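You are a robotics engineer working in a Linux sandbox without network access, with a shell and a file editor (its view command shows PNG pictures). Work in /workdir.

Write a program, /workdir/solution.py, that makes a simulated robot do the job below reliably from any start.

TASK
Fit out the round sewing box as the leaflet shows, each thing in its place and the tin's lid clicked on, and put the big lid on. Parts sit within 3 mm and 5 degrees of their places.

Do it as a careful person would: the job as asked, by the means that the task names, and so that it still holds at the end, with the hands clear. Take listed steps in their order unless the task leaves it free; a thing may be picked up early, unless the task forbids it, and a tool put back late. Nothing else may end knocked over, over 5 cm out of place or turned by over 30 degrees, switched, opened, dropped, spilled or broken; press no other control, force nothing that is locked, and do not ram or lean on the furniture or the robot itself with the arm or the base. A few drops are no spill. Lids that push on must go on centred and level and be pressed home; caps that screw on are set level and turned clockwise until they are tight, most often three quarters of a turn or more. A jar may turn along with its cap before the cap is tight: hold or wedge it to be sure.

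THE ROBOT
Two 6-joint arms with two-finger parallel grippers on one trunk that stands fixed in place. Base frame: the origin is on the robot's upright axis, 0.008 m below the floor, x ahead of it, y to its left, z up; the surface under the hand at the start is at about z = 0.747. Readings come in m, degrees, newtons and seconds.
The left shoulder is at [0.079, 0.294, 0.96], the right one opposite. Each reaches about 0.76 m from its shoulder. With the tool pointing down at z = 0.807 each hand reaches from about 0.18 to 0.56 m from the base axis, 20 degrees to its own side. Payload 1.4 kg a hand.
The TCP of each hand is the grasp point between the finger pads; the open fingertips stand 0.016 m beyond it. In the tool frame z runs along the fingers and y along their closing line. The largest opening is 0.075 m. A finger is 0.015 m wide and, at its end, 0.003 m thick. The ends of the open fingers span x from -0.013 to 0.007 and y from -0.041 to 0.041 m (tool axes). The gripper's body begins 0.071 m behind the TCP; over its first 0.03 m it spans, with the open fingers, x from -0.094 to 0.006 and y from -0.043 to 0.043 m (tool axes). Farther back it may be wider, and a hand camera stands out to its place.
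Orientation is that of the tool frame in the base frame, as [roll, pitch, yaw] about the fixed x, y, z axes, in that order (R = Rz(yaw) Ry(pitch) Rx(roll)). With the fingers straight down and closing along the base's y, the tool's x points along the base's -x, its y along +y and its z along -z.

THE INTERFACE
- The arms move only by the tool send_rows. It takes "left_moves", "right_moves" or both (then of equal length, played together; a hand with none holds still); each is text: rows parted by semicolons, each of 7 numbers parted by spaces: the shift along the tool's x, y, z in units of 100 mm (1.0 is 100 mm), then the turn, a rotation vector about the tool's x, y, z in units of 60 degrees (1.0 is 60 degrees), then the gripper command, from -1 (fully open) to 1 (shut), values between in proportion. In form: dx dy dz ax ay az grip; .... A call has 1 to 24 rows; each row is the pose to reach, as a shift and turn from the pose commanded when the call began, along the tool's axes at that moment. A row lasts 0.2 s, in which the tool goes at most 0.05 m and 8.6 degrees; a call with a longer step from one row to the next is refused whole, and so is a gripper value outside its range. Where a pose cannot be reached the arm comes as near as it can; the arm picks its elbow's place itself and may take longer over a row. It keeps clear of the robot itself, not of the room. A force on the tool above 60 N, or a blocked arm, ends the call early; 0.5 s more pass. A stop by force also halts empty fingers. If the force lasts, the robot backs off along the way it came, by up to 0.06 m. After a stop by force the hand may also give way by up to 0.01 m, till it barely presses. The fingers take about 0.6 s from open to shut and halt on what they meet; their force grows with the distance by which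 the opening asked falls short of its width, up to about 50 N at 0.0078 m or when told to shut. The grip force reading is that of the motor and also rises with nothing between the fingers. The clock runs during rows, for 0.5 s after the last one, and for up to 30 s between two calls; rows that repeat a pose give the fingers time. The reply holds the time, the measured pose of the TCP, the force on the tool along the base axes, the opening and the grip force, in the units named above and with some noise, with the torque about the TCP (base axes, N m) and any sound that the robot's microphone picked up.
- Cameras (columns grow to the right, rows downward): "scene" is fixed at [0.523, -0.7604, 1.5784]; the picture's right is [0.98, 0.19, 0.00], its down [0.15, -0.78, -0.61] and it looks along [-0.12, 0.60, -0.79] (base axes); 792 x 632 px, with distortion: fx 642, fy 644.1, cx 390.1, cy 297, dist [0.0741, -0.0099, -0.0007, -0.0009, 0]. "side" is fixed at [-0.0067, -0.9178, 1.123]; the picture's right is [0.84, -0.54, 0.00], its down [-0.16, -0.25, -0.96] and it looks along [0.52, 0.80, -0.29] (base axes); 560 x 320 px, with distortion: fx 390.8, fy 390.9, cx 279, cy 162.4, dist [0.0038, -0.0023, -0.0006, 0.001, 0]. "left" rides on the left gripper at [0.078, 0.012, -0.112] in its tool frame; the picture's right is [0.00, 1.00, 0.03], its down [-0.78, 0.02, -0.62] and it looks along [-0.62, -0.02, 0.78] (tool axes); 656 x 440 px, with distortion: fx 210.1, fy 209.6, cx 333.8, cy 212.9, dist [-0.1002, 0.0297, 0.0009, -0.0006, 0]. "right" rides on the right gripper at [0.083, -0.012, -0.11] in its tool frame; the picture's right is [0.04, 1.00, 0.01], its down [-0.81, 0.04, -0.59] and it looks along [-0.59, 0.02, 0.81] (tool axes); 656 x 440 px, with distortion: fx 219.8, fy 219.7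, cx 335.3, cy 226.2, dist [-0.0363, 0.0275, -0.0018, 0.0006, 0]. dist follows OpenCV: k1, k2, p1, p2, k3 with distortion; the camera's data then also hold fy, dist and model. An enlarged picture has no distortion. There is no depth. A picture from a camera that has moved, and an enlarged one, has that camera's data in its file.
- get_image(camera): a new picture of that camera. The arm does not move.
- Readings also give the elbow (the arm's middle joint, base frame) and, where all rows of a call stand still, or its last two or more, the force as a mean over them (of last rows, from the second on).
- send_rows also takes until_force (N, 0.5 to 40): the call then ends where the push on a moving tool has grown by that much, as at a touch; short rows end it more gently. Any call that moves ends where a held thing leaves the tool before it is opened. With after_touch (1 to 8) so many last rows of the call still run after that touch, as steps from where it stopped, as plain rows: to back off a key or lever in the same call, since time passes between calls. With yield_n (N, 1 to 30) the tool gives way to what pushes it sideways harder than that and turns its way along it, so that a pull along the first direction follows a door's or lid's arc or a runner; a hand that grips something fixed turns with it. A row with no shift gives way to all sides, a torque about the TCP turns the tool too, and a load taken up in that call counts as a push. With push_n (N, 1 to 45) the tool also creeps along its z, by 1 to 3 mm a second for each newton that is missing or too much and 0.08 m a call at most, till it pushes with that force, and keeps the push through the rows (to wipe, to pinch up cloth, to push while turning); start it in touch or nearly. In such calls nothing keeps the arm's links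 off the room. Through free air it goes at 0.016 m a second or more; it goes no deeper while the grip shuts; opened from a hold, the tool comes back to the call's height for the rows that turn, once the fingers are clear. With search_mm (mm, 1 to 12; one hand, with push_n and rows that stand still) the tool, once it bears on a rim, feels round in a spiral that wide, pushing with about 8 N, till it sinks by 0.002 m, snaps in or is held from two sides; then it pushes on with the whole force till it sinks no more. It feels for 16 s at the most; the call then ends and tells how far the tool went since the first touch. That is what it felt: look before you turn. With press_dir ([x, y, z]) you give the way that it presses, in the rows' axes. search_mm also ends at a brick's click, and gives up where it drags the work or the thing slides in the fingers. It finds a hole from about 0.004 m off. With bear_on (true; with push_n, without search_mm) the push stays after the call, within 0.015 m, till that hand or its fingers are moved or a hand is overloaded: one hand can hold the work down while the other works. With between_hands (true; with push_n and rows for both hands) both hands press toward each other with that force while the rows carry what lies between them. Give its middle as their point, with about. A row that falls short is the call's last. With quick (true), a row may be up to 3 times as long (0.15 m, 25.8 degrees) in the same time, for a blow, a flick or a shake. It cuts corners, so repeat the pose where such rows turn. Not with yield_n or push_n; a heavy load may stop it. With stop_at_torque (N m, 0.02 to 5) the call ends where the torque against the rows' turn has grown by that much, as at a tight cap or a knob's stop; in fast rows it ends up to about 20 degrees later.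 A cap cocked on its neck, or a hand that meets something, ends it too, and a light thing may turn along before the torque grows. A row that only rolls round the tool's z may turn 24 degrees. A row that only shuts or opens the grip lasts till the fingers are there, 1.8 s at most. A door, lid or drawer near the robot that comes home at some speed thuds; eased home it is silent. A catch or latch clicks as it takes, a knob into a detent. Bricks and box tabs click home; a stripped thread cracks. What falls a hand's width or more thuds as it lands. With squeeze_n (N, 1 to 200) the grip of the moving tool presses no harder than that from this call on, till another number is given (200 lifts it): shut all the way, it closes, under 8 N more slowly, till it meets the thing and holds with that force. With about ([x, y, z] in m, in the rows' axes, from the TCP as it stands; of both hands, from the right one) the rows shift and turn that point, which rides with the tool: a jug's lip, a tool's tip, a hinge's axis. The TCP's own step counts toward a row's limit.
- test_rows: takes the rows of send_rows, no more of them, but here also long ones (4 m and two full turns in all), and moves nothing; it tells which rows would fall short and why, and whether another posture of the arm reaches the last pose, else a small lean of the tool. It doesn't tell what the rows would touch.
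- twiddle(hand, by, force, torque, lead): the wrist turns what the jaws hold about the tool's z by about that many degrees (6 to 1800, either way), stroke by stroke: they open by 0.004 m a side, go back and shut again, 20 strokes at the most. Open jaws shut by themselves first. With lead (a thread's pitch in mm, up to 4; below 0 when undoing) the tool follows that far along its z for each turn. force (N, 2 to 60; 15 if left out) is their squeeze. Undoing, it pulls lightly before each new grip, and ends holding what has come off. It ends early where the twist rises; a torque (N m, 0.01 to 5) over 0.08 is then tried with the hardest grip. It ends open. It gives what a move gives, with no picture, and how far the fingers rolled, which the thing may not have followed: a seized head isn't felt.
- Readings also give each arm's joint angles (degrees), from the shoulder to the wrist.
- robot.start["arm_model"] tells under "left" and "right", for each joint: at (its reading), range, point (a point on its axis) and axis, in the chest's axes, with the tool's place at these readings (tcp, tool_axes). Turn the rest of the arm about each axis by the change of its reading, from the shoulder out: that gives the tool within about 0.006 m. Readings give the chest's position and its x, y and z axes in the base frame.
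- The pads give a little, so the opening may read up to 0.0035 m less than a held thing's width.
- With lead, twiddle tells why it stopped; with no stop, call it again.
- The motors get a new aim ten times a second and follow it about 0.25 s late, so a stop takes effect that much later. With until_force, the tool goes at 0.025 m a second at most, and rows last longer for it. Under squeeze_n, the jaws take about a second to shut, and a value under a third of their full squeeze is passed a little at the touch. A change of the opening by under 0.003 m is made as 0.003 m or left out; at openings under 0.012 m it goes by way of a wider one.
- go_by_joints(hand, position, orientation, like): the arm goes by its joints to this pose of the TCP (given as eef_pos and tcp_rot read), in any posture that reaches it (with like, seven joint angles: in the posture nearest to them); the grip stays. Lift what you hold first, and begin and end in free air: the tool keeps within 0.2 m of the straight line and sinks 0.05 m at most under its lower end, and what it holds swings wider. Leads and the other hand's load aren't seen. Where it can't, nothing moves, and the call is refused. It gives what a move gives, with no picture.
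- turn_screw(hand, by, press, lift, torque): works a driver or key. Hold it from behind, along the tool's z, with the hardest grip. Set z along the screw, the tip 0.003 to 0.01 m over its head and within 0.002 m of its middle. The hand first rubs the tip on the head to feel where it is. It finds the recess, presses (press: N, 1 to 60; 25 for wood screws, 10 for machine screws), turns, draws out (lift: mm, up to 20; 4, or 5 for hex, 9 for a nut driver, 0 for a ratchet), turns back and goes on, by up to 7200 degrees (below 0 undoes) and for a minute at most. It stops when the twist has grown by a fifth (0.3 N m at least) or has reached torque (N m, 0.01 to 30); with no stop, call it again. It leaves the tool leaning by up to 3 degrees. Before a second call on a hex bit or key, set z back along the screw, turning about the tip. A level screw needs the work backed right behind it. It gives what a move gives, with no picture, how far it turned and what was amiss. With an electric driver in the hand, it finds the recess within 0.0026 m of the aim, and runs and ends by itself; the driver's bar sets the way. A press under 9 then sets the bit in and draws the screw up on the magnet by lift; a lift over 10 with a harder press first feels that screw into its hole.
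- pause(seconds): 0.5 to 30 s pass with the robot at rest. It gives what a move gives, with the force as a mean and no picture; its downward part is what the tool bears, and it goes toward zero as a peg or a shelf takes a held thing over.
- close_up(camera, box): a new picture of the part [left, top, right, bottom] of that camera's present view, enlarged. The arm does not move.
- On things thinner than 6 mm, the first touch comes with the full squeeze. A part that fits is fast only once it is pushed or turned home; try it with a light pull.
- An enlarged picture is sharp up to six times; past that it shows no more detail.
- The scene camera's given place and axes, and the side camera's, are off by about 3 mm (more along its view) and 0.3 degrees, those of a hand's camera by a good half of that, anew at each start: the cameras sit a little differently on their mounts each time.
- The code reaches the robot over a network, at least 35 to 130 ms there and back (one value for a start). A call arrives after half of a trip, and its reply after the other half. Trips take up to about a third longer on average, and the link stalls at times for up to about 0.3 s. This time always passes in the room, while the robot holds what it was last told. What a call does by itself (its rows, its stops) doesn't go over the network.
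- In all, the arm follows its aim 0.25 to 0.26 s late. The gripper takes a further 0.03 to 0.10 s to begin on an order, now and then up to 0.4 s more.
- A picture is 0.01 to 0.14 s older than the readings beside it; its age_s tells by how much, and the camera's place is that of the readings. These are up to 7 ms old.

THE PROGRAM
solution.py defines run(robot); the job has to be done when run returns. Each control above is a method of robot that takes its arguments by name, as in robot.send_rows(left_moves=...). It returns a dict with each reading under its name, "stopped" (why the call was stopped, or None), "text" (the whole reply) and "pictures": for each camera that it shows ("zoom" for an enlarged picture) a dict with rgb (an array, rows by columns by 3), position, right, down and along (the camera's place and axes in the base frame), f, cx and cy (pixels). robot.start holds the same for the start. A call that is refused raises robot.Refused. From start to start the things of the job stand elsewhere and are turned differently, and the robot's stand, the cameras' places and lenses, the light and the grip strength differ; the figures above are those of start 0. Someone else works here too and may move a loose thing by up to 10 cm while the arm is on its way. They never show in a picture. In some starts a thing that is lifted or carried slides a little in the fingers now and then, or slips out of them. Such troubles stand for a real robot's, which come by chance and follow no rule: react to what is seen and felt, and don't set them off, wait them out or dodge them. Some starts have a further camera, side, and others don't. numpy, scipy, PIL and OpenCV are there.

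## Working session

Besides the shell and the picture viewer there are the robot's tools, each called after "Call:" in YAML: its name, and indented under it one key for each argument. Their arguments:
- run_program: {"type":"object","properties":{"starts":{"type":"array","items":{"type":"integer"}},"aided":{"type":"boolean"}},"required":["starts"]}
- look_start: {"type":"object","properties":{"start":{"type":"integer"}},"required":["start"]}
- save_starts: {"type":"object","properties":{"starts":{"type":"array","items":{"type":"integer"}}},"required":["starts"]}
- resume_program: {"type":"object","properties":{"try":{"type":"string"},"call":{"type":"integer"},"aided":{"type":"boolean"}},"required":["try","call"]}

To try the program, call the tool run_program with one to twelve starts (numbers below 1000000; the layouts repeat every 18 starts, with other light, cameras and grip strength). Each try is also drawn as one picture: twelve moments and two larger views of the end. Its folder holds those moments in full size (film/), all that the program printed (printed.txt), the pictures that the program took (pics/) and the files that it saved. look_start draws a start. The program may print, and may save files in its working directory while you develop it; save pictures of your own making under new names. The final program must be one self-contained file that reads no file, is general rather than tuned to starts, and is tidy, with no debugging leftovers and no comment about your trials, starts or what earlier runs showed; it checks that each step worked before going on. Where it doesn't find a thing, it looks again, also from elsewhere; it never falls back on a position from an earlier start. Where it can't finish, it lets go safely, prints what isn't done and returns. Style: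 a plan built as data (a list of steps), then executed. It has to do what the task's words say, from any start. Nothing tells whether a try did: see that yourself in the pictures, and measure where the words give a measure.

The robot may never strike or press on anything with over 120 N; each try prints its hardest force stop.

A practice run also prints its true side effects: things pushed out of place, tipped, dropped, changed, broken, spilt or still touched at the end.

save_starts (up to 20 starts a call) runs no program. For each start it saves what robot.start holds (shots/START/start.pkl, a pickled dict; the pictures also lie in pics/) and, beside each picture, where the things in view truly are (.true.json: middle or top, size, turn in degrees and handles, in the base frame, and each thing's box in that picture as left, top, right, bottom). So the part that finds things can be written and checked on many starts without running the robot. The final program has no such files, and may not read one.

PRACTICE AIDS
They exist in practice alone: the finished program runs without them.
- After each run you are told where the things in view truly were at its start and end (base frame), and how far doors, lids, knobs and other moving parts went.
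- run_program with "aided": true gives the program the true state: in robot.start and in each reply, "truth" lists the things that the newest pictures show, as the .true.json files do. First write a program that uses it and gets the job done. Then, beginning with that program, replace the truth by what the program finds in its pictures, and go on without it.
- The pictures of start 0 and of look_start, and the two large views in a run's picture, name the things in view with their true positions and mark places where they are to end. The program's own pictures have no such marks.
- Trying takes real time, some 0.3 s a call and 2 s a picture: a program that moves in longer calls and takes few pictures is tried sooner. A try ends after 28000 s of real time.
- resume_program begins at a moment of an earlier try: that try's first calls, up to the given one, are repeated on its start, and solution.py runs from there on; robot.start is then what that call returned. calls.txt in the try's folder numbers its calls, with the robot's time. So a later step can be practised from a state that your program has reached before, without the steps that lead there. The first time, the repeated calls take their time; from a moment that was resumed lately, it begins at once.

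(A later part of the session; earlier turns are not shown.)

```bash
            elif not hand.post:
                let_go(bench, hand)
            return
        except Setback as setback:
            print(f"Freeing the {hand.side} hand: {setback}")


def seat_thing(bench, thing, base, seat):
    """Make one move toward the seat; whether the thing sits there now."""
    if not is_seated(thing, base.frame @ seat):
        move = next_move(bench, thing, base, seat)
        pick(bench, thing, move)
        put_down(bench, move)
    thing.fitted = is_seated(thing, base.frame @ seat)
    return thing.fitted


def press_home(bench, thing, base, seat):
    """Press on the middle of a seated lid with the fingertips; whether it has clicked."""
    if not seat_thing(bench, thing, base, seat) or thing.clicked:
        return thing.fitted
    options = []
    for hand, tilt in itertools.product(bench.hands, TILTS):
        grasp = pose(UP * thing.shape.height, tool_axes(0, tilt * DEG)) @ pose([-3 * MM, 0, -16.5 * MM])
        cost, spin = best_stance(bench, hand, thing, thing.frame, grasp, 0.016)
        if spin is not None:
            options.append((cost + (tilt / 30) ** 2 + 0.5 * bool(hand.post), hand, thing.frame @ spin @ grasp))
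    if not options:
        raise Impasse(f"neither hand can press on the {thing.name}")
    _, hand, tool = min(options, key=lambda option: option[0])
    bench.employ(hand)
    hand.opening = 0.016
    hand.travel(aloft(bench, tool))
    hand.settle(shifted(tool, UP * 0.012), 2 * MM)
    bench.orient(hand)
    clicks = hand.clicks
    hand.settle(shifted(tool, UP * 2 * MM), 1 * MM)
    for depth in np.arange(5, 90, 5) * MM:
        if hand.clicks > clicks or hand.force[2] > 50:
            break
        hand.glide(shifted(tool, -UP * depth), 3 * MM)
        hand.steer(tool, 0.4, level=True)
    let_go(bench, hand)
    thing.clicked = hand.clicks > clicks
    bench.inspect(hand, thing)
    return thing.clicked and is_seated(thing, base.frame @ seat)


# ---------------------------------------------------------------- the plan

@dataclass
class Step:
    title: str
    action: object
    thing: Thing
    base: Body
    seat: np.ndarray


def make_plan(bench, reel_order):
    def on_floor(at, yaw=0):
        return upright(np.array([*at, FLOOR]) * MM, yaw * DEG)

    box, tin = bench.box, bench.named("tin")[0]
    rows = [("cream divider into its guides", seat_thing, "cream divider", 0, box, on_floor((0, 0), 90)),
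            ("teal divider across it", seat_thing, "teal divider", 0, box, on_floor((0, 0))),
            *[(f"{name} onto its peg", seat_thing, name, 0, box, on_floor(at)) for name, at in zip(reel_order, PEGS)],
            *[(f"thimble {k + 1} onto its stub", seat_thing, "thimble", k, box, on_floor(at))
              for k, at in enumerate(STUBS)],
            ("pincushion into its ring", seat_thing, "pincushion", 0, box, on_floor(CUSHION_RING)),
            ("tin into its ring", seat_thing, "tin", 0, box, on_floor(TIN_RING)),
            ("tin's lid onto the tin", seat_thing, "tin lid", 0, tin, pose(UP * 20 * MM)),
            ("tin's lid clicked on", press_home, "tin lid", 0, tin, pose(UP * 20 * MM)),
            ("big lid onto the box", seat_thing, "big lid", 0, box, pose(UP * 40 * MM))]
    return [Step(title, action, bench.named(name)[k], base, seat) for title, action, name, k, base, seat in rows]


def execute(bench, step):
    for _ in range(12):
        try:
            if bench.missing():
                bench.find([step.thing, step.base])
            if step.action(bench, step.thing, step.base, step.seat):
                return
        except Setback as setback:
            print(f"{step.title}: {setback}")
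            for hand in bench.hands:
                free_hand(bench, hand)
            if any(hand.load for hand in bench.hands):
                break
    raise Impasse(f"{step.title} didn't succeed")


def withdraw(bench):
    """Leave both hands empty and out of the way."""
    for hand in bench.hands:
        free_hand(bench, hand)
        try:
            if hand.load:
                hand.glide(shifted(hand.frame, UP * (bench.ground(hand.load) - hand.load.lowest)), 5 * MM)
                let_go(bench, hand)
            hand.park()
        except Setback as setback:
            print(f"Withdrawing: {setback}")


def run(robot):
    bench, plan = Bench(robot), None
    try:
        bench.survey()
        plan = make_plan(bench, bench.read_leaflet())
        while plan:
            execute(bench, plan[0])
            plan.pop(0)
        print("The box is fitted out and closed.")
    except (Impasse, Setback, robot.Refused) as reason:
        print(f"Stopped: {reason}")
        print("Not done: " + ("; ".join(step.title for step in plan) if plan else "everything"))
    if bench.board:
        withdraw(bench)
E
sed -i 's/b.board=b.box.frame/b.board=Body(STANDS,b.box.frame)/; s/next_move(b,st.thing,st.base.frame@st.seat)/next_move(b,st.thing,st.base,st.seat)/' dev/p1.py
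./py - <<'E'
s=open('p1.py').read()
s=s.replace("txt+='%s%d:%.1f'%(mv.hand.side[0].upper(),round(tilt),mv.cost)","txt+='%s%d%s:%.1f'%(mv.hand.side[0].upper(),round(tilt),'/%.0f'%(apply(mv.grasp,gripper_points(.02))[:,2].min()/MM) if len(st.thing.kind.tips)==3 else '',mv.cost)")
open('p1.py','w').write(s)
E
(./py p1.py 0 > /tmp/a0 & ./py p1.py 1 > /tmp/a1; wait; sort -n /tmp/a0 /tmp/a1 | cut -d']' -f2)
```

```text
 18 L14:0.2 L14:0.7 L14/18:0.7 L14/18:0.5 L20/18:0.9 R24/18:0.8 R27/18:0.8 R20/18:0.7 R27/11:1.7 L27/11:1.8 L20:0.6 L14:0.5 L20:0.8 R14:0.1
 18 L38:0.9 L42:2.3 R14/18:0.6 R14/18:0.6 R27/23:1.3 R20/18:0.8 R14/18:0.6 R24/18:0.9 R27/11:1.8 R0/7:1.7 L24:0.7 R24:0.9 R27:1.1 R14:0.1
 38 L20:0.3 L20:0.7 L14/18:0.7 L24/18:0.6 L30/18:0.9 R24/18:0.9 R34/18:1.1 R30/23:1.7 R27/11:1.8 R27/13:9.4 L20:0.6 L24:0.7 L34:1.3 R14:0.1
 29 L14:0.3>R14:0.7 L42:2.7 R27/23:1.1 R42/18:2.1 R24/23:2.0 R30/18:1.0 R24/18:0.7 R34/23:2.1 R27/11:1.7 R20/11:2.9 L30:1.2 L42:1.3>R14:0.5 R46:4.0 R14:0.1
 16 L24:0.3 L30:0.9 L20/18:0.8 L24/18:0.8 R20/18:0.9 R24/18:0.9 R34/18:1.0 R20/18:0.7 R27/11:1.7 R20/11:2.6 L20:0.6 L27:0.8 L27:1.0 R14:0.1
 21 L20:0.2 L20:0.7 L14/18:0.7 L20/18:0.6 R20/18:0.8 R20/18:0.7 R27/18:0.7 R20/18:0.7 R27/11:1.8 L27/11:1.9 L20:0.6 L20:0.6 R14:0.7 R14:0.1
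 16 L14:0.3 L14:0.6 L14/18:0.6 L20/18:0.6 L30/18:1.0 R46/18:2.4 R46/23:2.0 L38/18:2.4 R30/11:1.8 L27/11:1.9 L20:0.6 L20:0.6 L34:1.3 R20:0.2
 18 L14:0.6 L14:0.6 L14/18:0.6 L20/18:0.6 L30/23:1.2 L42/23:3.4 L42/23:2.3 L34/23:2.1 L27/11:1.9 L27/11:1.9 L20:0.6 L20:0.6 L34:1.4 R20:0.2
 26 L14:0.2>R20:0.5 L14:0.2>R20:0.7 R20/18:0.7 R27/18:0.8 R38/18:2.0 R20/18:0.8 R14/18:0.6 R34/23:1.9 R27/11:3.3 R0/7:1.9 L34:1.5 R42:3.5 R30:2.1 R14:0.1
 21 L24:0.4 L20:0.6 L20/18:0.7 L24/18:0.7 L34/18:1.8 L14/18:0.2>R34/18:1.3 R27/18:0.8 L42/23:2.6 L27/11:1.8 L27/11:2.0 L20:0.6 L27:0.9 L42:1.8 R24:0.2
 19 L14:0.2 L20:0.7 R14/18:0.6 L20/18:0.6 R20/18:0.8 R20/18:0.8 R14/18:0.6 R20/18:0.7 R27/11:1.8 L27/11:1.8 L20:0.6 L20:0.6 R24:0.9 R14:0.1
 17 L14:0.2 L14:0.6 L14/18:0.7 L14/18:0.6 L14/18:0.7 L20/18:0.9 R14/18:0.6 L24/18:1.0 R27/11:1.8 L27/11:1.9 L20:0.6 L14:0.5 L14:0.7 R14:0.1
 19 L27:0.4 L34:1.1 R14/18:0.6 R14/18:0.6 R20/18:0.9 R20/18:0.8 R14/18:0.6 R27/23:1.4 R27/11:1.8 R14/11:2.2 L20:0.6 R24:1.0 R20:0.8 R14:0.1
 27 L38:0.9 L30:0.9 L27/23:1.2 L34/18:1.4 L42/18:2.0 L14/18:0.1>R42/18:2.7 R34/18:1.0 R30/23:1.7 L27/11:1.9 L27/11:1.9 L20:0.7 L27:1.1 L46:4.1 R30:0.4
 17 L20:0.3 L20:0.6 L14/18:0.6 L20/18:0.6 R24/18:1.9 R20/18:0.7 R30/18:0.8 R38/23:2.4 R27/11:1.9 L27/11:1.9 L20:0.6 L20:0.6 L34:1.3 R14:0.1
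 16 L38:0.9 L38:1.3 R24/18:0.9 L34/18:1.4 R34/18:2.3 R27/18:1.0 R34/18:1.0 R30/23:2.3 R27/11:1.7 R0/7:1.8 L20:0.7 L34:1.4 L42:1.7 R14:0.1
 20 L20:0.4 L20:0.7 R14/18:0.6 L20/18:0.6 R20/18:0.8 R20/18:0.7 R38/18:1.2 R27/23:1.3 R27/11:1.8 L27/11:1.9 L20:0.6 L24:0.7 R24:0.9 R14:0.1
 14 L14:0.3 L14:0.6 L14/18:0.6 L20/18:0.6 L27/18:0.9 L34/23:2.7 R34/18:1.0 R20/18:0.7 L27/11:1.9 L27/11:1.9 L20:0.6 L20:0.6 L30:1.1 R20:0.2
```

```bash
cd /workdir && ls && wc -l src/*.py && cat build.sh
```

```text
build.sh
dev
pics
py
runs
shots
sm.sh
solution.py
src
start0
tr.sh
v
  131 src/a_geom.py
  391 src/b_vision.py
  142 src/c_shapes.py
  108 src/d_chain.py
  103 src/e_things.py
  227 src/f_hand.py
  339 src/g_bench.py
  172 src/h_plan.py
  273 src/i_job.py
 1886 total
#!/bin/bash
# ./build.sh final | ./build.sh 'python expr on plan p'
cd /workdir; cat src/*.py > solution.py
if [ "$1" != final ]; then cat dev/hook.py >> solution.py; echo "_EDIT=lambda p:${1:-p}" >> solution.py; [ -n "$2" ] && cat $2 >> solution.py; fi
python -c "import ast;ast.parse(open('solution.py').read())"
```

```bash
cd /workdir && cat src/a_geom.py src/b_vision.py src/c_shapes.py
```

```text
import functools
import itertools
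from dataclasses import dataclass, field

import cv2
import numpy as np
from scipy.linalg import block_diag
from scipy.ndimage import gaussian_filter1d
from scipy.optimize import linear_sum_assignment
from scipy.spatial import ConvexHull
from scipy.spatial.transform import Rotation

MM = 1e-3
DEG = np.pi / 180
UP = np.array([0.0, 0.0, 1.0])


# ---------------------------------------------------------------- geometry

def turn(vector):
    return Rotation.from_rotvec(vector).as_matrix()


def turn_of(matrix):
    return Rotation.from_matrix(matrix).as_rotvec()


def pose(place=(0, 0, 0), axes=np.eye(3)):
    frame = np.eye(4)
    frame[:3, :3], frame[:3, 3] = axes, place
    return frame


def upright(place, yaw=0.0):
    return pose(place, turn(UP * yaw))


def tipped(lean, radius):
    """The frame of a round thing that has tipped toward x over the edge of its foot."""
    return twisted(np.eye(4), np.array([0, 0, 0, 0, lean, 0]), np.array([radius * np.sign(lean), 0, 0]))


def yaw_of(frame):
    return np.arctan2(frame[1, 0], frame[0, 0])


def tilt_of(frame):
    return np.arccos(np.clip(frame[2, 2], -1, 1))


def inverse(frame):
    return pose(-frame[:3, :3].T @ frame[:3, 3], frame[:3, :3].T)


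def apply(frame, points):
    return np.asarray(points) @ frame[:3, :3].T + frame[:3, 3]


def shifted(frame, shift):
    return pose(shift) @ frame


def twisted(frame, twist, pivot=None):
    """The frame, turned by twist[3:] about the pivot and shifted by twist[:3]."""
    pivot = frame[:3, 3] if pivot is None else pivot
    axes = turn(twist[3:])
    return pose(pivot - axes @ pivot + twist[:3], axes) @ frame


def twist_between(start, end):
    return np.r_[end[:3, 3] - start[:3, 3], turn_of(end[:3, :3] @ start[:3, :3].T)]


def norm(vectors):
    return np.linalg.norm(vectors, axis=-1)


def unit(vectors):
    return vectors / np.maximum(norm(vectors), 1e-12)[..., None]


def wrap(angle, period=2 * np.pi):
    return (angle + period / 2) % period - period / 2


def heading(angle):
    return np.stack([np.cos(angle), np.sin(angle), np.zeros_like(angle)], -1)


class Tube:
    """An upright ring or, without a bore, a cylinder; given in millimetres."""

    def __init__(self, radius, foot, top, bore=0.0, at=(0, 0)):
        self.radius, self.foot, self.top, self.bore = (v * MM for v in (radius, foot, top, bore))
        self.at = np.array(at) * MM

    def distance(self, points):
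        out = norm(points[..., :2] - self.at)
        across = np.maximum(out - self.radius, self.bore - out if self.bore else -1)
        along = np.maximum(points[..., 2] - self.top, self.foot - points[..., 2])
        return np.where((across > 0) & (along > 0), np.hypot(across, along), np.maximum(across, along))

    def hides(self, points, eye, margin):
        ray = eye - points
        ends = np.array([self.foot - margin, self.top + margin]) - points[:, 2:]
        ends = np.sort(ends / np.where(ray[:, 2:] == 0, 1e-9, ray[:, 2:]), 1).clip(0, 1)
        start, way = points[:, :2] - self.at, ray[:, :2]
        nearest = np.clip(-(start * way).sum(1) / ((way * way).sum(1) + 1e-12), *ends.T)
        out = norm(start[:, None] + np.c_[nearest, ends][..., None] * way[:, None])
        return (ends[:, 1] > ends[:, 0]) & (out[:, 0] < self.radius + margin) & (out.max(1) > self.bore - margin)


class Hull:
    """The convex body round some corners; given in millimetres."""

    def __init__(self, corners):
        planes = ConvexHull(np.array(list(corners), float) * MM).equations
        self.planes = np.unique(planes.round(7), axis=0)

    def distance(self, points):
        return (points @ self.planes[:, :3].T + self.planes[:, 3]).max(-1)

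    def hides(self, points, eye, margin):
        gap = points @ self.planes[:, :3].T + self.planes[:, 3] - margin
        rate = (eye - points) @ self.planes[:, :3].T
        cross = -gap / np.where(rate == 0, 1e-12, rate)
        return np.where(rate < 0, cross, 0).max(1).clip(0) < np.where(rate >= 0, cross, 1).min(1).clip(None, 1)


def block(xs, ys, zs):
    return Hull(itertools.product(xs, ys, zs))


# ---------------------------------------------------------------- outlines
# An outline is a table with a row for each sample of an edge: its place (3), the edge's
# direction (3), the way to its lighter side (3, zero where either may be) and a weight.

def samples(places, directions, lighter, weight):
    columns = np.broadcast_arrays(np.asarray(places) * MM, directions, np.asarray(lighter, float))
    return np.c_[np.hstack(columns), np.full(len(places), float(weight))]


def circle(radius, z, count, at=(0, 0), lighter=0, half=0, weight=1):
    """A level circle; lighter is 1 for outside and -1 for inside, half 1 for the near and -1 for the far half."""
    out = heading(np.arange(count) * 2 * np.pi / count)
    rows = samples(out * radius + [*at, z], np.cross(UP, out), out * lighter, weight)
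    return lambda eye: rows[half * (out * (eye - rows[:, :3])).sum(1) >= 0]


def line(start, end, count, lighter=(0, 0, 0), weight=1):
    way = np.subtract(end, start).astype(float)
    rows = samples(start + np.outer((np.arange(count) + 0.5) / count, way), unit(way), lighter, weight)
    return lambda eye: rows


def flanks(low, high, count, at=(0, 0), weight=1):
    """The two sides of a cone between two (radius, z) pairs, as seen from the eye."""
    radius, z = (low + np.outer((np.arange(count) + 0.5) / count, np.subtract(high, low))).T
    slope = (high[0] - low[0]) / (high[1] - low[1])

    def seen_from(eye):
        away = eye / MM - [*at, low[1]]
        cosine = (low[0] + slope * away[2]) / max(norm(away[:2]), 1e-6)
        if abs(cosine) > 0.9:
            return np.empty((0, 10))
        outs = heading(np.arctan2(away[1], away[0]) + np.array([-1, 1]) * np.arccos(cosine))
        return np.vstack([samples(np.outer(radius, out) + np.outer(z, UP) + [*at, 0],
                                  unit(out * slope + UP), (0, 0, 0), weight) for out in outs])
    return seen_from


def dome(radius, foot, top, count):
    """The horizon of half an ellipsoid."""
    size, middle = np.array([radius, radius, top - foot]), UP * foot
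    ring = heading(np.arange(count) * 2 * np.pi / count)

    def seen_from(eye):
        away = (eye / MM - middle) / size
        axis, near = unit(away), 1 / max(norm(away), 1.01)
        side = unit(np.cross(UP, axis))
        out = ring @ [side, np.cross(axis, side), axis]
        places = axis * near + out * np.sqrt(1 - near ** 2)
        return samples(places * size + middle, unit(np.cross(axis, out) * size), (0, 0, 0), 1)[places[:, 2] > 0]
    return seen_from


@dataclass(eq=False)
class Shape:
    radius: float
    height: float
    solids: list
    edges: list = field(default_factory=list)
    patches: list = field(default_factory=list)

    def skin(self):
        return np.vstack([edge(np.array([1.0, 0, 0.3]))[:, :3] for edge in self.edges])


@dataclass(eq=False)
class Body:
    shape: Shape
    frame: np.ndarray

    @property
    def middle(self):
        return apply(self.frame, UP * self.shape.height / 2)

    @property
    def extent(self):
        return np.hypot(self.shape.radius, self.shape.height / 2)

    @property
    def lowest(self):
        return apply(self.frame, self.shape.skin)[:, 2].min()

    def may_hide(self, other, eye):
        ray, here = other.middle - eye, self.middle - eye
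        return norm(here - ray * np.clip(here @ ray / (ray @ ray), 0, 1)) < self.extent + other.extent

    def distance(self, points, limit=1.0):
        """How far the points are from the body, up to the limit."""
        local = apply(inverse(self.frame), points)
        near = (local[..., 2] < self.shape.height + limit) & (norm(local[..., :2]) < self.shape.radius + limit)
        distances = np.full(near.shape, float(limit))
        if near.any():
            distances[near] = np.min([solid.distance(local[near]) for solid in self.shape.solids], 0).clip(None, limit)
        return distances

    def hides(self, points, eye, margin):
        back = inverse(self.frame)
        points, eye = apply(back, points), apply(back, eye)
        return np.any([solid.hides(points, eye, margin) for solid in self.shape.solids], 0)

    def outline(self, eye, others=(), curves=None):
        """The edges (or other curves) that can be seen from the eye, in the frame that the body stands in."""
        local_eye = apply(inverse(self.frame), eye)
        rows = np.vstack([curve(local_eye) for curve in curves or self.shape.edges])
        axes = self.frame[:3, :3].T
        rows = np.c_[apply(self.frame, rows[:, :3]), rows[:, 3:6] @ axes, rows[:, 6:9] @ axes, rows[:, 9]]
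        rows = rows[~self.hides(rows[:, :3], eye, -0.15 * MM)]
        for other in others:
            if other is not self and other.may_hide(self, eye):
                rows = rows[~other.hides(rows[:, :3], eye, 0.5 * MM)]
        return rows


# ---------------------------------------------------------------- pictures

class View:
    """A picture with its camera."""

    BINS = 16

    def __init__(self, picture, correction=np.eye(4), cast=0.0):
        self.rgb = np.asarray(picture["rgb"])
        self.size = np.array(self.rgb.shape[1::-1])
        self.focal = np.array([picture["f"], picture.get("fy", picture["f"])])
        self.centre = np.array([picture["cx"], picture["cy"]])
        self.lens = np.array(picture.get("dist", np.zeros(5)))
        axes = np.array([picture[key] for key in ("right", "down", "along")]).T
        self.frame = correction @ pose(picture["position"], turn(turn_of(axes)))
        self.tones = np.log(cv2.GaussianBlur(self.rgb.astype(np.float32), (0, 0), 0.8) + 12)
        self.cast, self.maps, self.spreads = cast, None, {}

    @property
    def eye(self):
        return self.frame[:3, 3]

    def project(self, points):
        local = (points - self.eye) @ self.frame[:3, :3]
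        x, y = np.moveaxis(local[..., :2] / np.maximum(local[..., 2:], 1e-3), -1, 0).clip(-4, 4)
        k1, k2, p1, p2, k3 = self.lens
        r = np.minimum(x * x + y * y, 4.5)
        gain = 1 + r * (k1 + r * (k2 + r * k3))
        bent = [x * gain + 2 * p1 * x * y + p2 * (r + 2 * x * x), y * gain + p1 * (r + 2 * y * y) + 2 * p2 * x * y]
        return np.stack(bent, -1) * self.focal + self.centre

    def on_level(self, pixels, z):
        """Where the rays through these pixels come down to that height."""
        lens = np.array([[self.focal[0], 0, self.centre[0]], [0, self.focal[1], self.centre[1]], [0, 0, 1]])
        flat = cv2.undistortPoints(pixels.astype(float)[:, None], lens, self.lens)[:, 0]
        rays = np.c_[flat, np.ones(len(flat))] @ self.frame[:3, :3].T
        return self.eye + rays * (min(z - self.eye[2], -0.01) / np.minimum(rays[:, 2:], -1e-3))

    def holds(self, pixels, margin=2):
        return np.all((pixels >= margin) & (pixels <= self.size - 1 - margin), -1)

    def scale(self, point):
        """Pixels for a metre at that point."""
        return self.focal[0] / max((point - self.eye) @ self.frame[:3, 2], 0.03)

    def read(self, image, pixels):
        flat = pixels.reshape(-1, 2).astype(np.float32)
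        grid = np.resize(flat, (len(flat) // 1024 + 1, 1024, 2))
        values = cv2.remap(image, grid, None, cv2.INTER_LINEAR, borderMode=cv2.BORDER_REPLICATE)
        return values.reshape(-1, *image.shape[2:])[:len(flat)].reshape(pixels.shape[:-1] + image.shape[2:])

    def trace(self, rows):
        """Pixels of an outline, their normals (toward the lighter side) and whether that side is known."""
        places = rows[..., :3]
        pixels = self.project(places)
        normals = unit(self.project(places + 1e-4 * rows[..., 3:6]) - pixels)[..., ::-1] * [1, -1]
        side = (normals * (self.project(places + 1e-4 * rows[..., 6:9]) - pixels)).sum(-1)
        return pixels, np.where(side[..., None] < 0, -normals, normals), side != 0

    def edge_maps(self):
        """How much each pixel looks like an edge: for each direction with a lighter side, then without."""
        if self.maps is None:
            smooth = cv2.GaussianBlur(self.tones, (0, 0), 0.8)
            gx, gy = (cv2.Sobel(smooth, cv2.CV_32F, 1 - k, k) / 8 for k in (0, 1))
            maps = np.empty((self.BINS * 3 // 2, *gx.shape[:2]), np.uint8)
            for k, (c, s, _) in enumerate(heading(np.arange(self.BINS // 2) * 2 * np.pi / self.BINS).astype("f")):
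                across, along = c * gx + s * gy, c * gy - s * gx
                either = 255 * saturate(np.maximum(contrast(across) - contrast(along), 0))
                rising = across @ np.ones(3, np.float32) > 0
                maps[k], maps[k + self.BINS // 2], maps[k + self.BINS] = either * rising, either * ~rising, either
            self.maps = maps
        return self.maps

    def spread_maps(self, reach):
        """The edge maps, forgiving by that many pixels, and the factor that they are shrunk by."""
        level = round(2 * np.log2(reach / 1.3))
        if level not in self.spreads:
            reach = 1.3 * 2 ** (level / 2)
            shrink = max(1, int(reach / 1.5))
            kernel = np.ones((2 * int(reach * 0.6) + 1,) * 2, np.uint8)
            small = [cv2.dilate(m, kernel)[::shrink, ::shrink] for m in self.edge_maps()]
            self.spreads[level] = np.array([cv2.GaussianBlur(m, (0, 0), 0.6 * reach / shrink) for m in small]), shrink
        return self.spreads[level]

    def support(self, spread, pixels, normals, sided):
        maps, shrink = spread
        bins = np.rint(np.arctan2(normals[..., 1], normals[..., 0]) * self.BINS / 2 / np.pi).astype(int)
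        bins = np.where(sided, bins % self.BINS, self.BINS + bins % (self.BINS // 2))
        cells = np.rint(pixels / shrink).astype(int).clip(0, np.array(maps.shape[:0:-1]) - 1)
        return np.where(self.holds(pixels), maps[bins, cells[..., 1], cells[..., 0]] / 255, 0.25)


def contrast(slopes):
    """The size of a change of tone, in which a change of hue counts more than one of light."""
    red, green, blue = np.moveaxis(slopes, -1, 0)
    return np.sqrt((red + green + blue) ** 2 / 9 + (red - green) ** 2 + (green - blue) ** 2 + (blue - red) ** 2)


def saturate(strength):
    return strength ** 2 / (strength ** 2 + 0.02 ** 2)


# ---------------------------------------------------------------- fitting shapes to pictures

@dataclass
class Fit:
    frame: np.ndarray
    score: float
    seen: float
    doubt: np.ndarray


def leeway(shift, height=None, lean=0.0, spin=0.0):
    """How far a guess may be off, as twists: sideways and up in mm, lean and spin in degrees."""
    return np.diag(np.r_[np.array([shift, shift, shift if height is None else height]) * MM,
                         np.array([lean, lean, spin]) * DEG])


def pixel_rates(view, places, pivot, twists):
    moves = twists[:, None, :3] + np.cross(twists[:, None, 3:], places - pivot)
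    return (view.project(places + 1e-3 * moves) - view.project(places)) * 1e3
< truncated lines 369-399 >
    """Offsets (pixels along the normals) and strengths of the edges near each sample."""
    steps = np.arange(-reach - 1, reach + 1.1, 0.5)
    along = normals[:, None, None, ::-1] * [1, -1] * np.linspace(-2, 2, 3)[:, None]
    profile = view.read(view.tones, (pixels[:, None] + normals[:, None] * steps[:, None])[:, :, None] + along).mean(2)
    slopes = gaussian_filter1d(np.exp(profile), 1.2, 1, order=1) * 2 / np.exp(profile).mean(1, keepdims=True)
    strength = np.where(sided[:, None] & (slopes.sum(-1) < 0), 0, contrast(slopes))
    before, here, after = strength[:, :-2], strength[:, 1:-1], strength[:, 2:]
    peak = (here > before) & (here >= after)
    offsets = steps[1:-1] + peak * 0.25 * (after - before) / np.maximum(2 * here - before - after, 1e-9)
    return offsets, peak * saturate(here)


def fit(views, body, others, twists, pivot=None, searching=True):
    """Lay the body's outline on the pictures' edges, moving it by the twists."""
    pivot = body.frame[:3, 3] if pivot is None else pivot
    twists = twists[norm(twists) > 0]
    amounts = search(views[0], body, others, twists, pivot) if searching else np.zeros(len(twists))
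    for blur in (2.0, 1.2, 0.8):
        placed = Body(body.shape, twisted(body.frame, amounts @ twists, pivot))
        parts = []
        for view in views:
            rows = placed.outline(view.eye, others)
            rows = rows[view.holds(view.project(rows[:, :3]), 4)]
            pixels, normals, sided = view.trace(rows)
            across = (pixel_rates(view, rows[:, :3], pivot, twists) * normals).sum(-1).T
            parts.append((across, *edge_peaks(view, pixels, normals, sided), rows[:, 9]))
        across, offsets, strengths, weights = (np.concatenate(column) for column in zip(*parts))
        if len(weights) < 8:
            return Fit(body.frame, 0.0, 0.0, twists.T @ twists)
        step = np.zeros_like(amounts)
        for _ in range(8):
            pull = strengths * np.exp(-0.5 * ((offsets - (across @ step)[:, None]) / blur) ** 2)
            total = pull.sum(1)
            trust = weights * total / (total + 0.25)
            stiffness = across.T * trust @ across + np.eye(len(twists))
            step = np.linalg.solve(stiffness, across.T * trust @ ((pull * offsets).sum(1) / (total + 1e-9)) - amounts)
        amounts = amounts + step
    found = (strengths * np.exp(-0.5 * ((offsets - (across @ step)[:, None]) / 1.2) ** 2)).max(1)
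    return Fit(twisted(body.frame, amounts @ twists, pivot), found @ weights / weights.sum(), weights.sum(),
               twists.T @ np.linalg.inv(stiffness) @ twists)


def refit(views, body, others, twists, pivot=None):
    """Fit the body close to where it is thought to be, and farther off only if that fits clearly better."""
    best = fit(views, body, others, twists, pivot, searching=False)
    for wider, first in itertools.product((1.5, 5), range(len(views))):
        if 0 < best.score < (0.82 if wider < 2 else 0.72):
            found = fit(views[first:] + views[:first], body, others, wider * twists, pivot)
            if found.score > best.score + 0.02 * wider and found.seen > 0.6 * best.seen:
                best = found
    return best


# ---------------------------------------------------------------- looking for things

CHROMA = np.array([[1, 0], [-0.5, 0.866], [-0.5, -0.866]], np.float32)


def colour_cast(view):
    """The tint that the camera and the light give to the room's greys."""
    tones = view.tones[::4, ::4].reshape(-1, 3)
    lit = tones.mean(1) >= np.percentile(tones.mean(1), 25)
    tints, cast = tones[lit] @ CHROMA, np.zeros(2)
    for _ in range(5):
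        away = norm(tints - cast)
        cast = np.median(tints[away <= np.median(away)], 0)
    return cast


@dataclass
class Colour:
    hues: tuple
    saturations: tuple

    def likeness(self, tints):
        hue, saturation = np.degrees(np.arctan2(tints[..., 1], tints[..., 0])), norm(tints)
        aside = np.maximum(np.abs(wrap(hue - np.mean(self.hues), 360)) - np.ptp(self.hues) / 2, 0)
        nearest = saturation.clip(*self.saturations)
        return np.exp(-0.5 * ((aside * DEG * nearest) ** 2 + (saturation - nearest) ** 2) / 0.08 ** 2)


def tints_of(view, body, others):
    pixels = view.project(body.outline(view.eye, others, body.shape.patches)[:, :3])
    pixels = pixels[view.holds(pixels)]
    return view.read(view.tones, pixels) @ CHROMA - view.cast if len(pixels) else np.empty((0, 2))


def scan(view, shape, colour, rests, allowed, count, step=3):
    """The frames at which the picture looks most like the shape. The rests are the frames in which it can
    lie, but for a level shift; allowed tells where its middle may be."""
    likeness = colour.likeness(view.tones @ CHROMA - view.cast).astype(np.float32) if colour else None
    nearby = cv2.dilate(likeness, np.ones((8 * step + 1,) * 2)) if colour else None
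    spread, cell = view.spread_maps(0.9 * step), np.clip(view.focal[0] / 8, 24, 128)
    grid = np.mgrid[:view.size[0]:step, :view.size[1]:step].reshape(2, -1).T
    found = []
    for rest in rests:
        middle = Body(shape, rest).middle
        pixels = grid[nearby[grid[:, 1], grid[:, 0]] > 0.5] if colour else grid
        if len(pixels) == 0:
            break
        places = view.on_level(pixels, middle[2])
        keep = allowed(places)
        pixels, places = pixels[keep], places[keep]
        cells = pixels // cell @ [1, 1000]
        for inside in (np.flatnonzero(cells == number) for number in np.unique(cells)):
            body = Body(shape, shifted(rest, places[inside].mean(0) - middle))
            shifts = (pixels[inside] - view.project(body.middle))[:, None]
            rows = body.outline(view.eye)
            if len(rows) < 8:
                continue
            outline, normals, sided = view.trace(rows[::len(rows) // 90 + 1])
            worth = view.support(spread, outline + shifts, normals, sided).mean(1)
            if colour:
                patches = view.project(body.outline(view.eye, (), shape.patches)[:, :3])
                worth *= 0.4 + 0.6 * view.read(likeness, patches + shifts).mean(1) if len(patches) else 0.7
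            found += [(worth[k], shifted(rest, places[inside[k]] - middle)) for k in np.argsort(-worth)[:30:3]]
    chosen = []
    for _, frame in sorted(found, key=lambda entry: -entry[0]):
        if all(norm(twist_between(other, frame) * np.repeat([1, shape.radius], 3)) > 12 * MM for other in chosen):
            chosen.append(frame)
        if len(chosen) == count:
            break
    return chosen


# ---------------------------------------------------------------- the kit (millimetres)
# The box's frame has its origin under its middle, x toward the pegs and y to the left.

FLOOR, RIM = 6, 52
PEGS = [71 * heading(angle * DEG)[:2] for angle in (72, 45, 18, -18, -45, -72)]
STUBS = [79 * heading(angle * DEG)[:2] for angle in (104, 166)]
CUSHION_RING = 54 * heading(135 * DEG)[:2]
TIN_RING = 60 * heading(225 * DEG)[:2]
BOARD = np.array([[-135, -430], [185, 430]]) * MM
BOARD_THICKNESS = 12 * MM


def box_shape():
    solids = [Tube(109.5, 0, RIM, 106), Tube(109.5, 0, FLOOR)]
    edges = [circle(109.5, RIM, 100, lighter=-1), circle(106, RIM, 100, lighter=1), circle(109.5, 0, 50),
             flanks((109.5, 0), (109.5, RIM), 5), circle(106, FLOOR, 70, lighter=-1)]
    for at, inner in ((CUSHION_RING, 21.8), (TIN_RING, 24.8)):
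        solids.append(Tube(inner + 3.8, FLOOR, 11.9, inner, at))
        edges += [circle(inner + 3.8, FLOOR, 36, at, 1, 1), circle(inner + 3.8, 12.7, 36, at, 1, -1),
                  circle(inner, FLOOR, 36, at, -1, -1), circle(inner, 11.8, 36, at, -1, 1)]
    for at, radius, top in [(at, 2.75, 25) for at in PEGS] + [(at, 5.2, 17) for at in STUBS]:
        solids.append(Tube(radius, FLOOR, top, 0, at))
        edges += [flanks((radius, FLOOR), (radius, top), 4, at), circle(radius, FLOOR, 8, at, 1, 1),
                  circle(radius, top, 8, at, -1, 1)]
    for quarter, side in itertools.product(range(4), (1, -1)):
        axes = turn(UP * quarter * np.pi / 2) * [1, side, 1]
        solids.append(Hull(axes @ corner for corner in itertools.product((98, 106), (2.3, 7.45), (FLOOR, 40))))
        edges += [line(axes @ (98, y, FLOOR), axes @ (98, y, 38), 4) for y in (2.3, 7.45)]
        edges.append(line(axes @ (98, 7.45, 42), axes @ (105, 7.45, 42), 2))
    return Shape(110 * MM, RIM * MM, solids, edges)


def divider_shape(notch_foot, notch_top):
    web = (0, notch_foot) if notch_foot else (notch_top, 36)
    solids = [block(xs, (-2, 2), (0, 36)) for xs in ((-105, -2.4), (2.4, 105))] + [block((-3, 3), (-2, 2), web)]
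    edges, patches = [], []
    for end, side in itertools.product((1, -1), repeat=2):
        edges += [line((6 * end, 2 * side, 36), (104 * end, 2 * side, 36), 16),
                  line((6 * end, 2 * side, 0), (102 * end, 2 * side, 0), 12),
                  line((105 * end, 2 * side, 3), (105 * end, 2 * side, 35), 8),
                  line((2.4 * end, 2 * side, notch_foot + 3), (2.4 * end, 2 * side, notch_top - 3), 3),
                  line((105 * end, 0, 36), (105 * end, 1.2 * side, 36), 3),
                  line((105 * end, 0, 0), (105 * end, 1.2 * side, 0), 3)]
        patches += [line((8 * end, y * side, z), (100 * end, y * side, z), 5) for y, z in ((2, 27), (2, 17), (0.5, 36))]
    return Shape(105 * MM, 36 * MM, solids, edges, patches)


BOX = box_shape()
CREAM_DIVIDER = divider_shape(18, 36)
TEAL_DIVIDER = divider_shape(0, 18)
REEL = Shape(13 * MM, 36 * MM, [Tube(13, 0, 3), Tube(13, 33, 36), Tube(12.2, 0, 36)],
             [circle(13, 36, 48), circle(3.5, 36, 16, lighter=1), circle(13, 33.2, 20),
              circle(13, 0, 48), circle(3.5, 0, 16, lighter=1), flanks((12.2, 4), (12.2, 32), 10)],
             [circle(8.5, 36, 16), circle(8.5, 0, 16), circle(12.2, 24, 12)])
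THIMBLE = Shape(9 * MM, 22 * MM, [Tube(9, 0, 2), Tube(7.6, 0, 17), Tube(5.8, 0, 21.6)],
                [circle(9.2, 2.2, 30, lighter=-1), circle(8.55, 2.7, 20, lighter=1), circle(9, 0, 12),
                 flanks((8.5, 3), (7.8, 17.5), 8), circle(5.95, 21.6, 30)],
                [circle(3, 21.6, 12), circle(8.2, 10, 8), circle(8, 0, 4)])
CUSHION = Shape(21 * MM, 36 * MM, [Tube(21, 0, 19.7), Tube(18.5, 0, 25), Tube(15.5, 0, 30), Tube(10, 0, 34.5)],
                [circle(21, 0, 40), flanks((21, 0), (21, 19.7), 6), circle(21.1, 19.7, 48), circle(20.05, 20, 48),
                 dome(20.3, 20, 36.6, 50)],
                [circle(16, 30, 14), circle(6, 35, 6)])
TIN = Shape(24 * MM, 28 * MM, [Tube(24, 0, 19.7), Tube(22.25, 0, 27.8, 21.4), Tube(22, 0, 21.5)],
            [circle(24, 0, 48, lighter=1), flanks((24, 0), (24, 19.7), 8), circle(24, 19.7, 30),
             circle(22.25, 27.8, 48), circle(21.4, 21.6, 40, lighter=-1)],
            [circle(24, 6, 20), circle(24, 15, 20)])
TIN_LID = Shape(24.5 * MM, 11.2 * MM, [Tube(24.45, 0, 10, 22.6), Tube(23.5, 8, 11.15)],
                [circle(24.45, 0, 48), flanks((24.45, 0), (24.45, 10), 3), circle(24.45, 10, 48),
                 circle(23.5, 11.15, 60), circle(22.6, 0, 48), circle(22.6, 8, 60)],
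                [circle(15, 11.15, 12), circle(15, 8, 12), circle(24.45, 5, 24)])
BIG_LID = Shape(114 * MM, 40 * MM, [Tube(113.5, 0, 15), Tube(112, 0, 17), Tube(9, 0, 24), Tube(12.8, 23.7, 38.2)],
                [circle(113.5, 0, 80), circle(112.2, 17, 100), circle(106.9, 17, 60, lighter=-1),
                 circle(105.5, 17, 60, lighter=1), flanks((13, 24), (13, 35), 5),
                 circle(12.8, 38.2, 20, lighter=-1, half=-1), circle(13, 23.7, 20, half=1)],
                [circle(97, 17, 24), circle(35, 17, 12)])
STANDS = Shape(0.43, 12 * MM, [block((x - 11, x + 11), (y + 2.5 * side, y + 12 * side), (0, 12))
                               for x in (-45, 95) for y in (345, 390) for side in (1, -1)])

# The leaflet's frame has its origin in the middle of its lower edge, z up the sheet and y to the left.
LEAFLET_LEAN = turn([0, 30 * DEG, 0])
LEAFLET_REELS = np.array([(0, -138.4, 220), (0, -149.6, 230.4), (0, -164.8, 235.2),
                          (0, 160, 149.6), (0, 148.4, 140), (0, 143.2, 127.6)]) * MM


def printed_circle(radius, y, z):
    out = heading(np.arange(32) * np.pi / 16)[:, ::-1]
    rows = samples(out * radius + [0, y, z], np.cross([1, 0, 0], out), out, 1)
    return lambda eye: rows


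LEAFLET = Shape(210 * MM, 301 * MM, [block((0, 3), (-210, 210), (0, 301))],
                [line((0, -210, z), (0, 210, z), 24) for z in (0, 301)]
                + [line((0, y, 0), (0, y, 301), 18) for y in (-210.5, 210.5)]
                + [printed_circle(*disc) for disc in
                   ((34.4, -152, 46), (39, -50.8, 50.4), (30.8, 152, 217.6), (30.8, 50.8, 217.6))])


# ---------------------------------------------------------------- the robot (millimetres)

TRUNK = Shape(1.6, 1.6, [block((-100, 172), (-435, 435), (795, 852))])
CAMERA_CASE = np.array(list(itertools.product((-11, 0, 11), (-11, 0, 11), (-22, -2)))) * MM

# A finger's sections from its tip up: z, from x, to x, thickness.
FINGER = [(16.5, -4, 5, 2.5), (12, -9, 7, 3), (-1, -18, 7, 5.2), (-11, -25, 7, 6.7),
          (-30, -46, 7, 14.5), (-42, -70, 7, 22), (-47, -94, 8, 27), (-60, -94, 8, 27)]


def gripper_shape(width):
    solids = [block((-94, 8), (-45, 45), (-100, -58))]
    for side, part in itertools.product((1, -1), (FINGER[:4], FINGER[3:6], FINGER[5:])):
        solids.append(Hull((x, side * (width / MM / 2 + y), z) for z, back, front, thickness in part
                           for x in (back, front) for y in (0, thickness)))
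    return Shape(0.15, 0.0, solids)


def camera_shape(mount):
    """A hand's camera and its boom, in the tool's frame."""
    case = apply(mount, CAMERA_CASE) / MM
    x, y, z = case.mean(0)
    return Shape(0.18, 0.0, [Hull(case), block((-20, x), (y - 8, y + 8), (z - 6, z + 4))])


@functools.cache
def gripper_points(width):
    """Points all over the gripper."""
    points = list(itertools.product((-94, -70, -45, -20, 8), (-45, -20, 0, 20, 45), (-58, -100)))
    heights = np.array([16.5, 14, 12, 9, 6, 2, -2, -6, -11, -17, -23, -30, -36, -42, -47])
    for z, back, front, thickness in zip(*(np.interp(-heights, -np.array(FINGER)[:, 0], c) for c in zip(*FINGER))):
        across = width / MM / 2 + np.array([0, thickness / 2, thickness])
        points += itertools.product(np.linspace(back, front, 7), np.r_[across, -across], [z])
    return np.array(points, float) * MM


def finger_edges(width):
    lines = [((7, 2.8, 13), (7, 5.2, -1), 10, (0, 1, 0)), ((7, 6.3, -10), (7, 14.3, -30), 10, (0, 1, 0)),
             ((-8.9, 0, 10), (-30.1, 0, -20), 16, (0, -1, 0)), ((5, 0.4, 16.6), (5, 1.6, 16.6), 3, (0, 0, 1))]
    apart = np.array([0, width / MM / 2, 0])
    return Shape(0.12, 0.0, [block((-94, 8), (-45, 45), (-100, -58))],
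                 [line((start + apart) * mirror, (end + apart) * mirror, count, mirror * lighter)
                  for start, end, count, lighter in lines for mirror in np.array([[1, 1, 1], [1, -1, 1]])])
```

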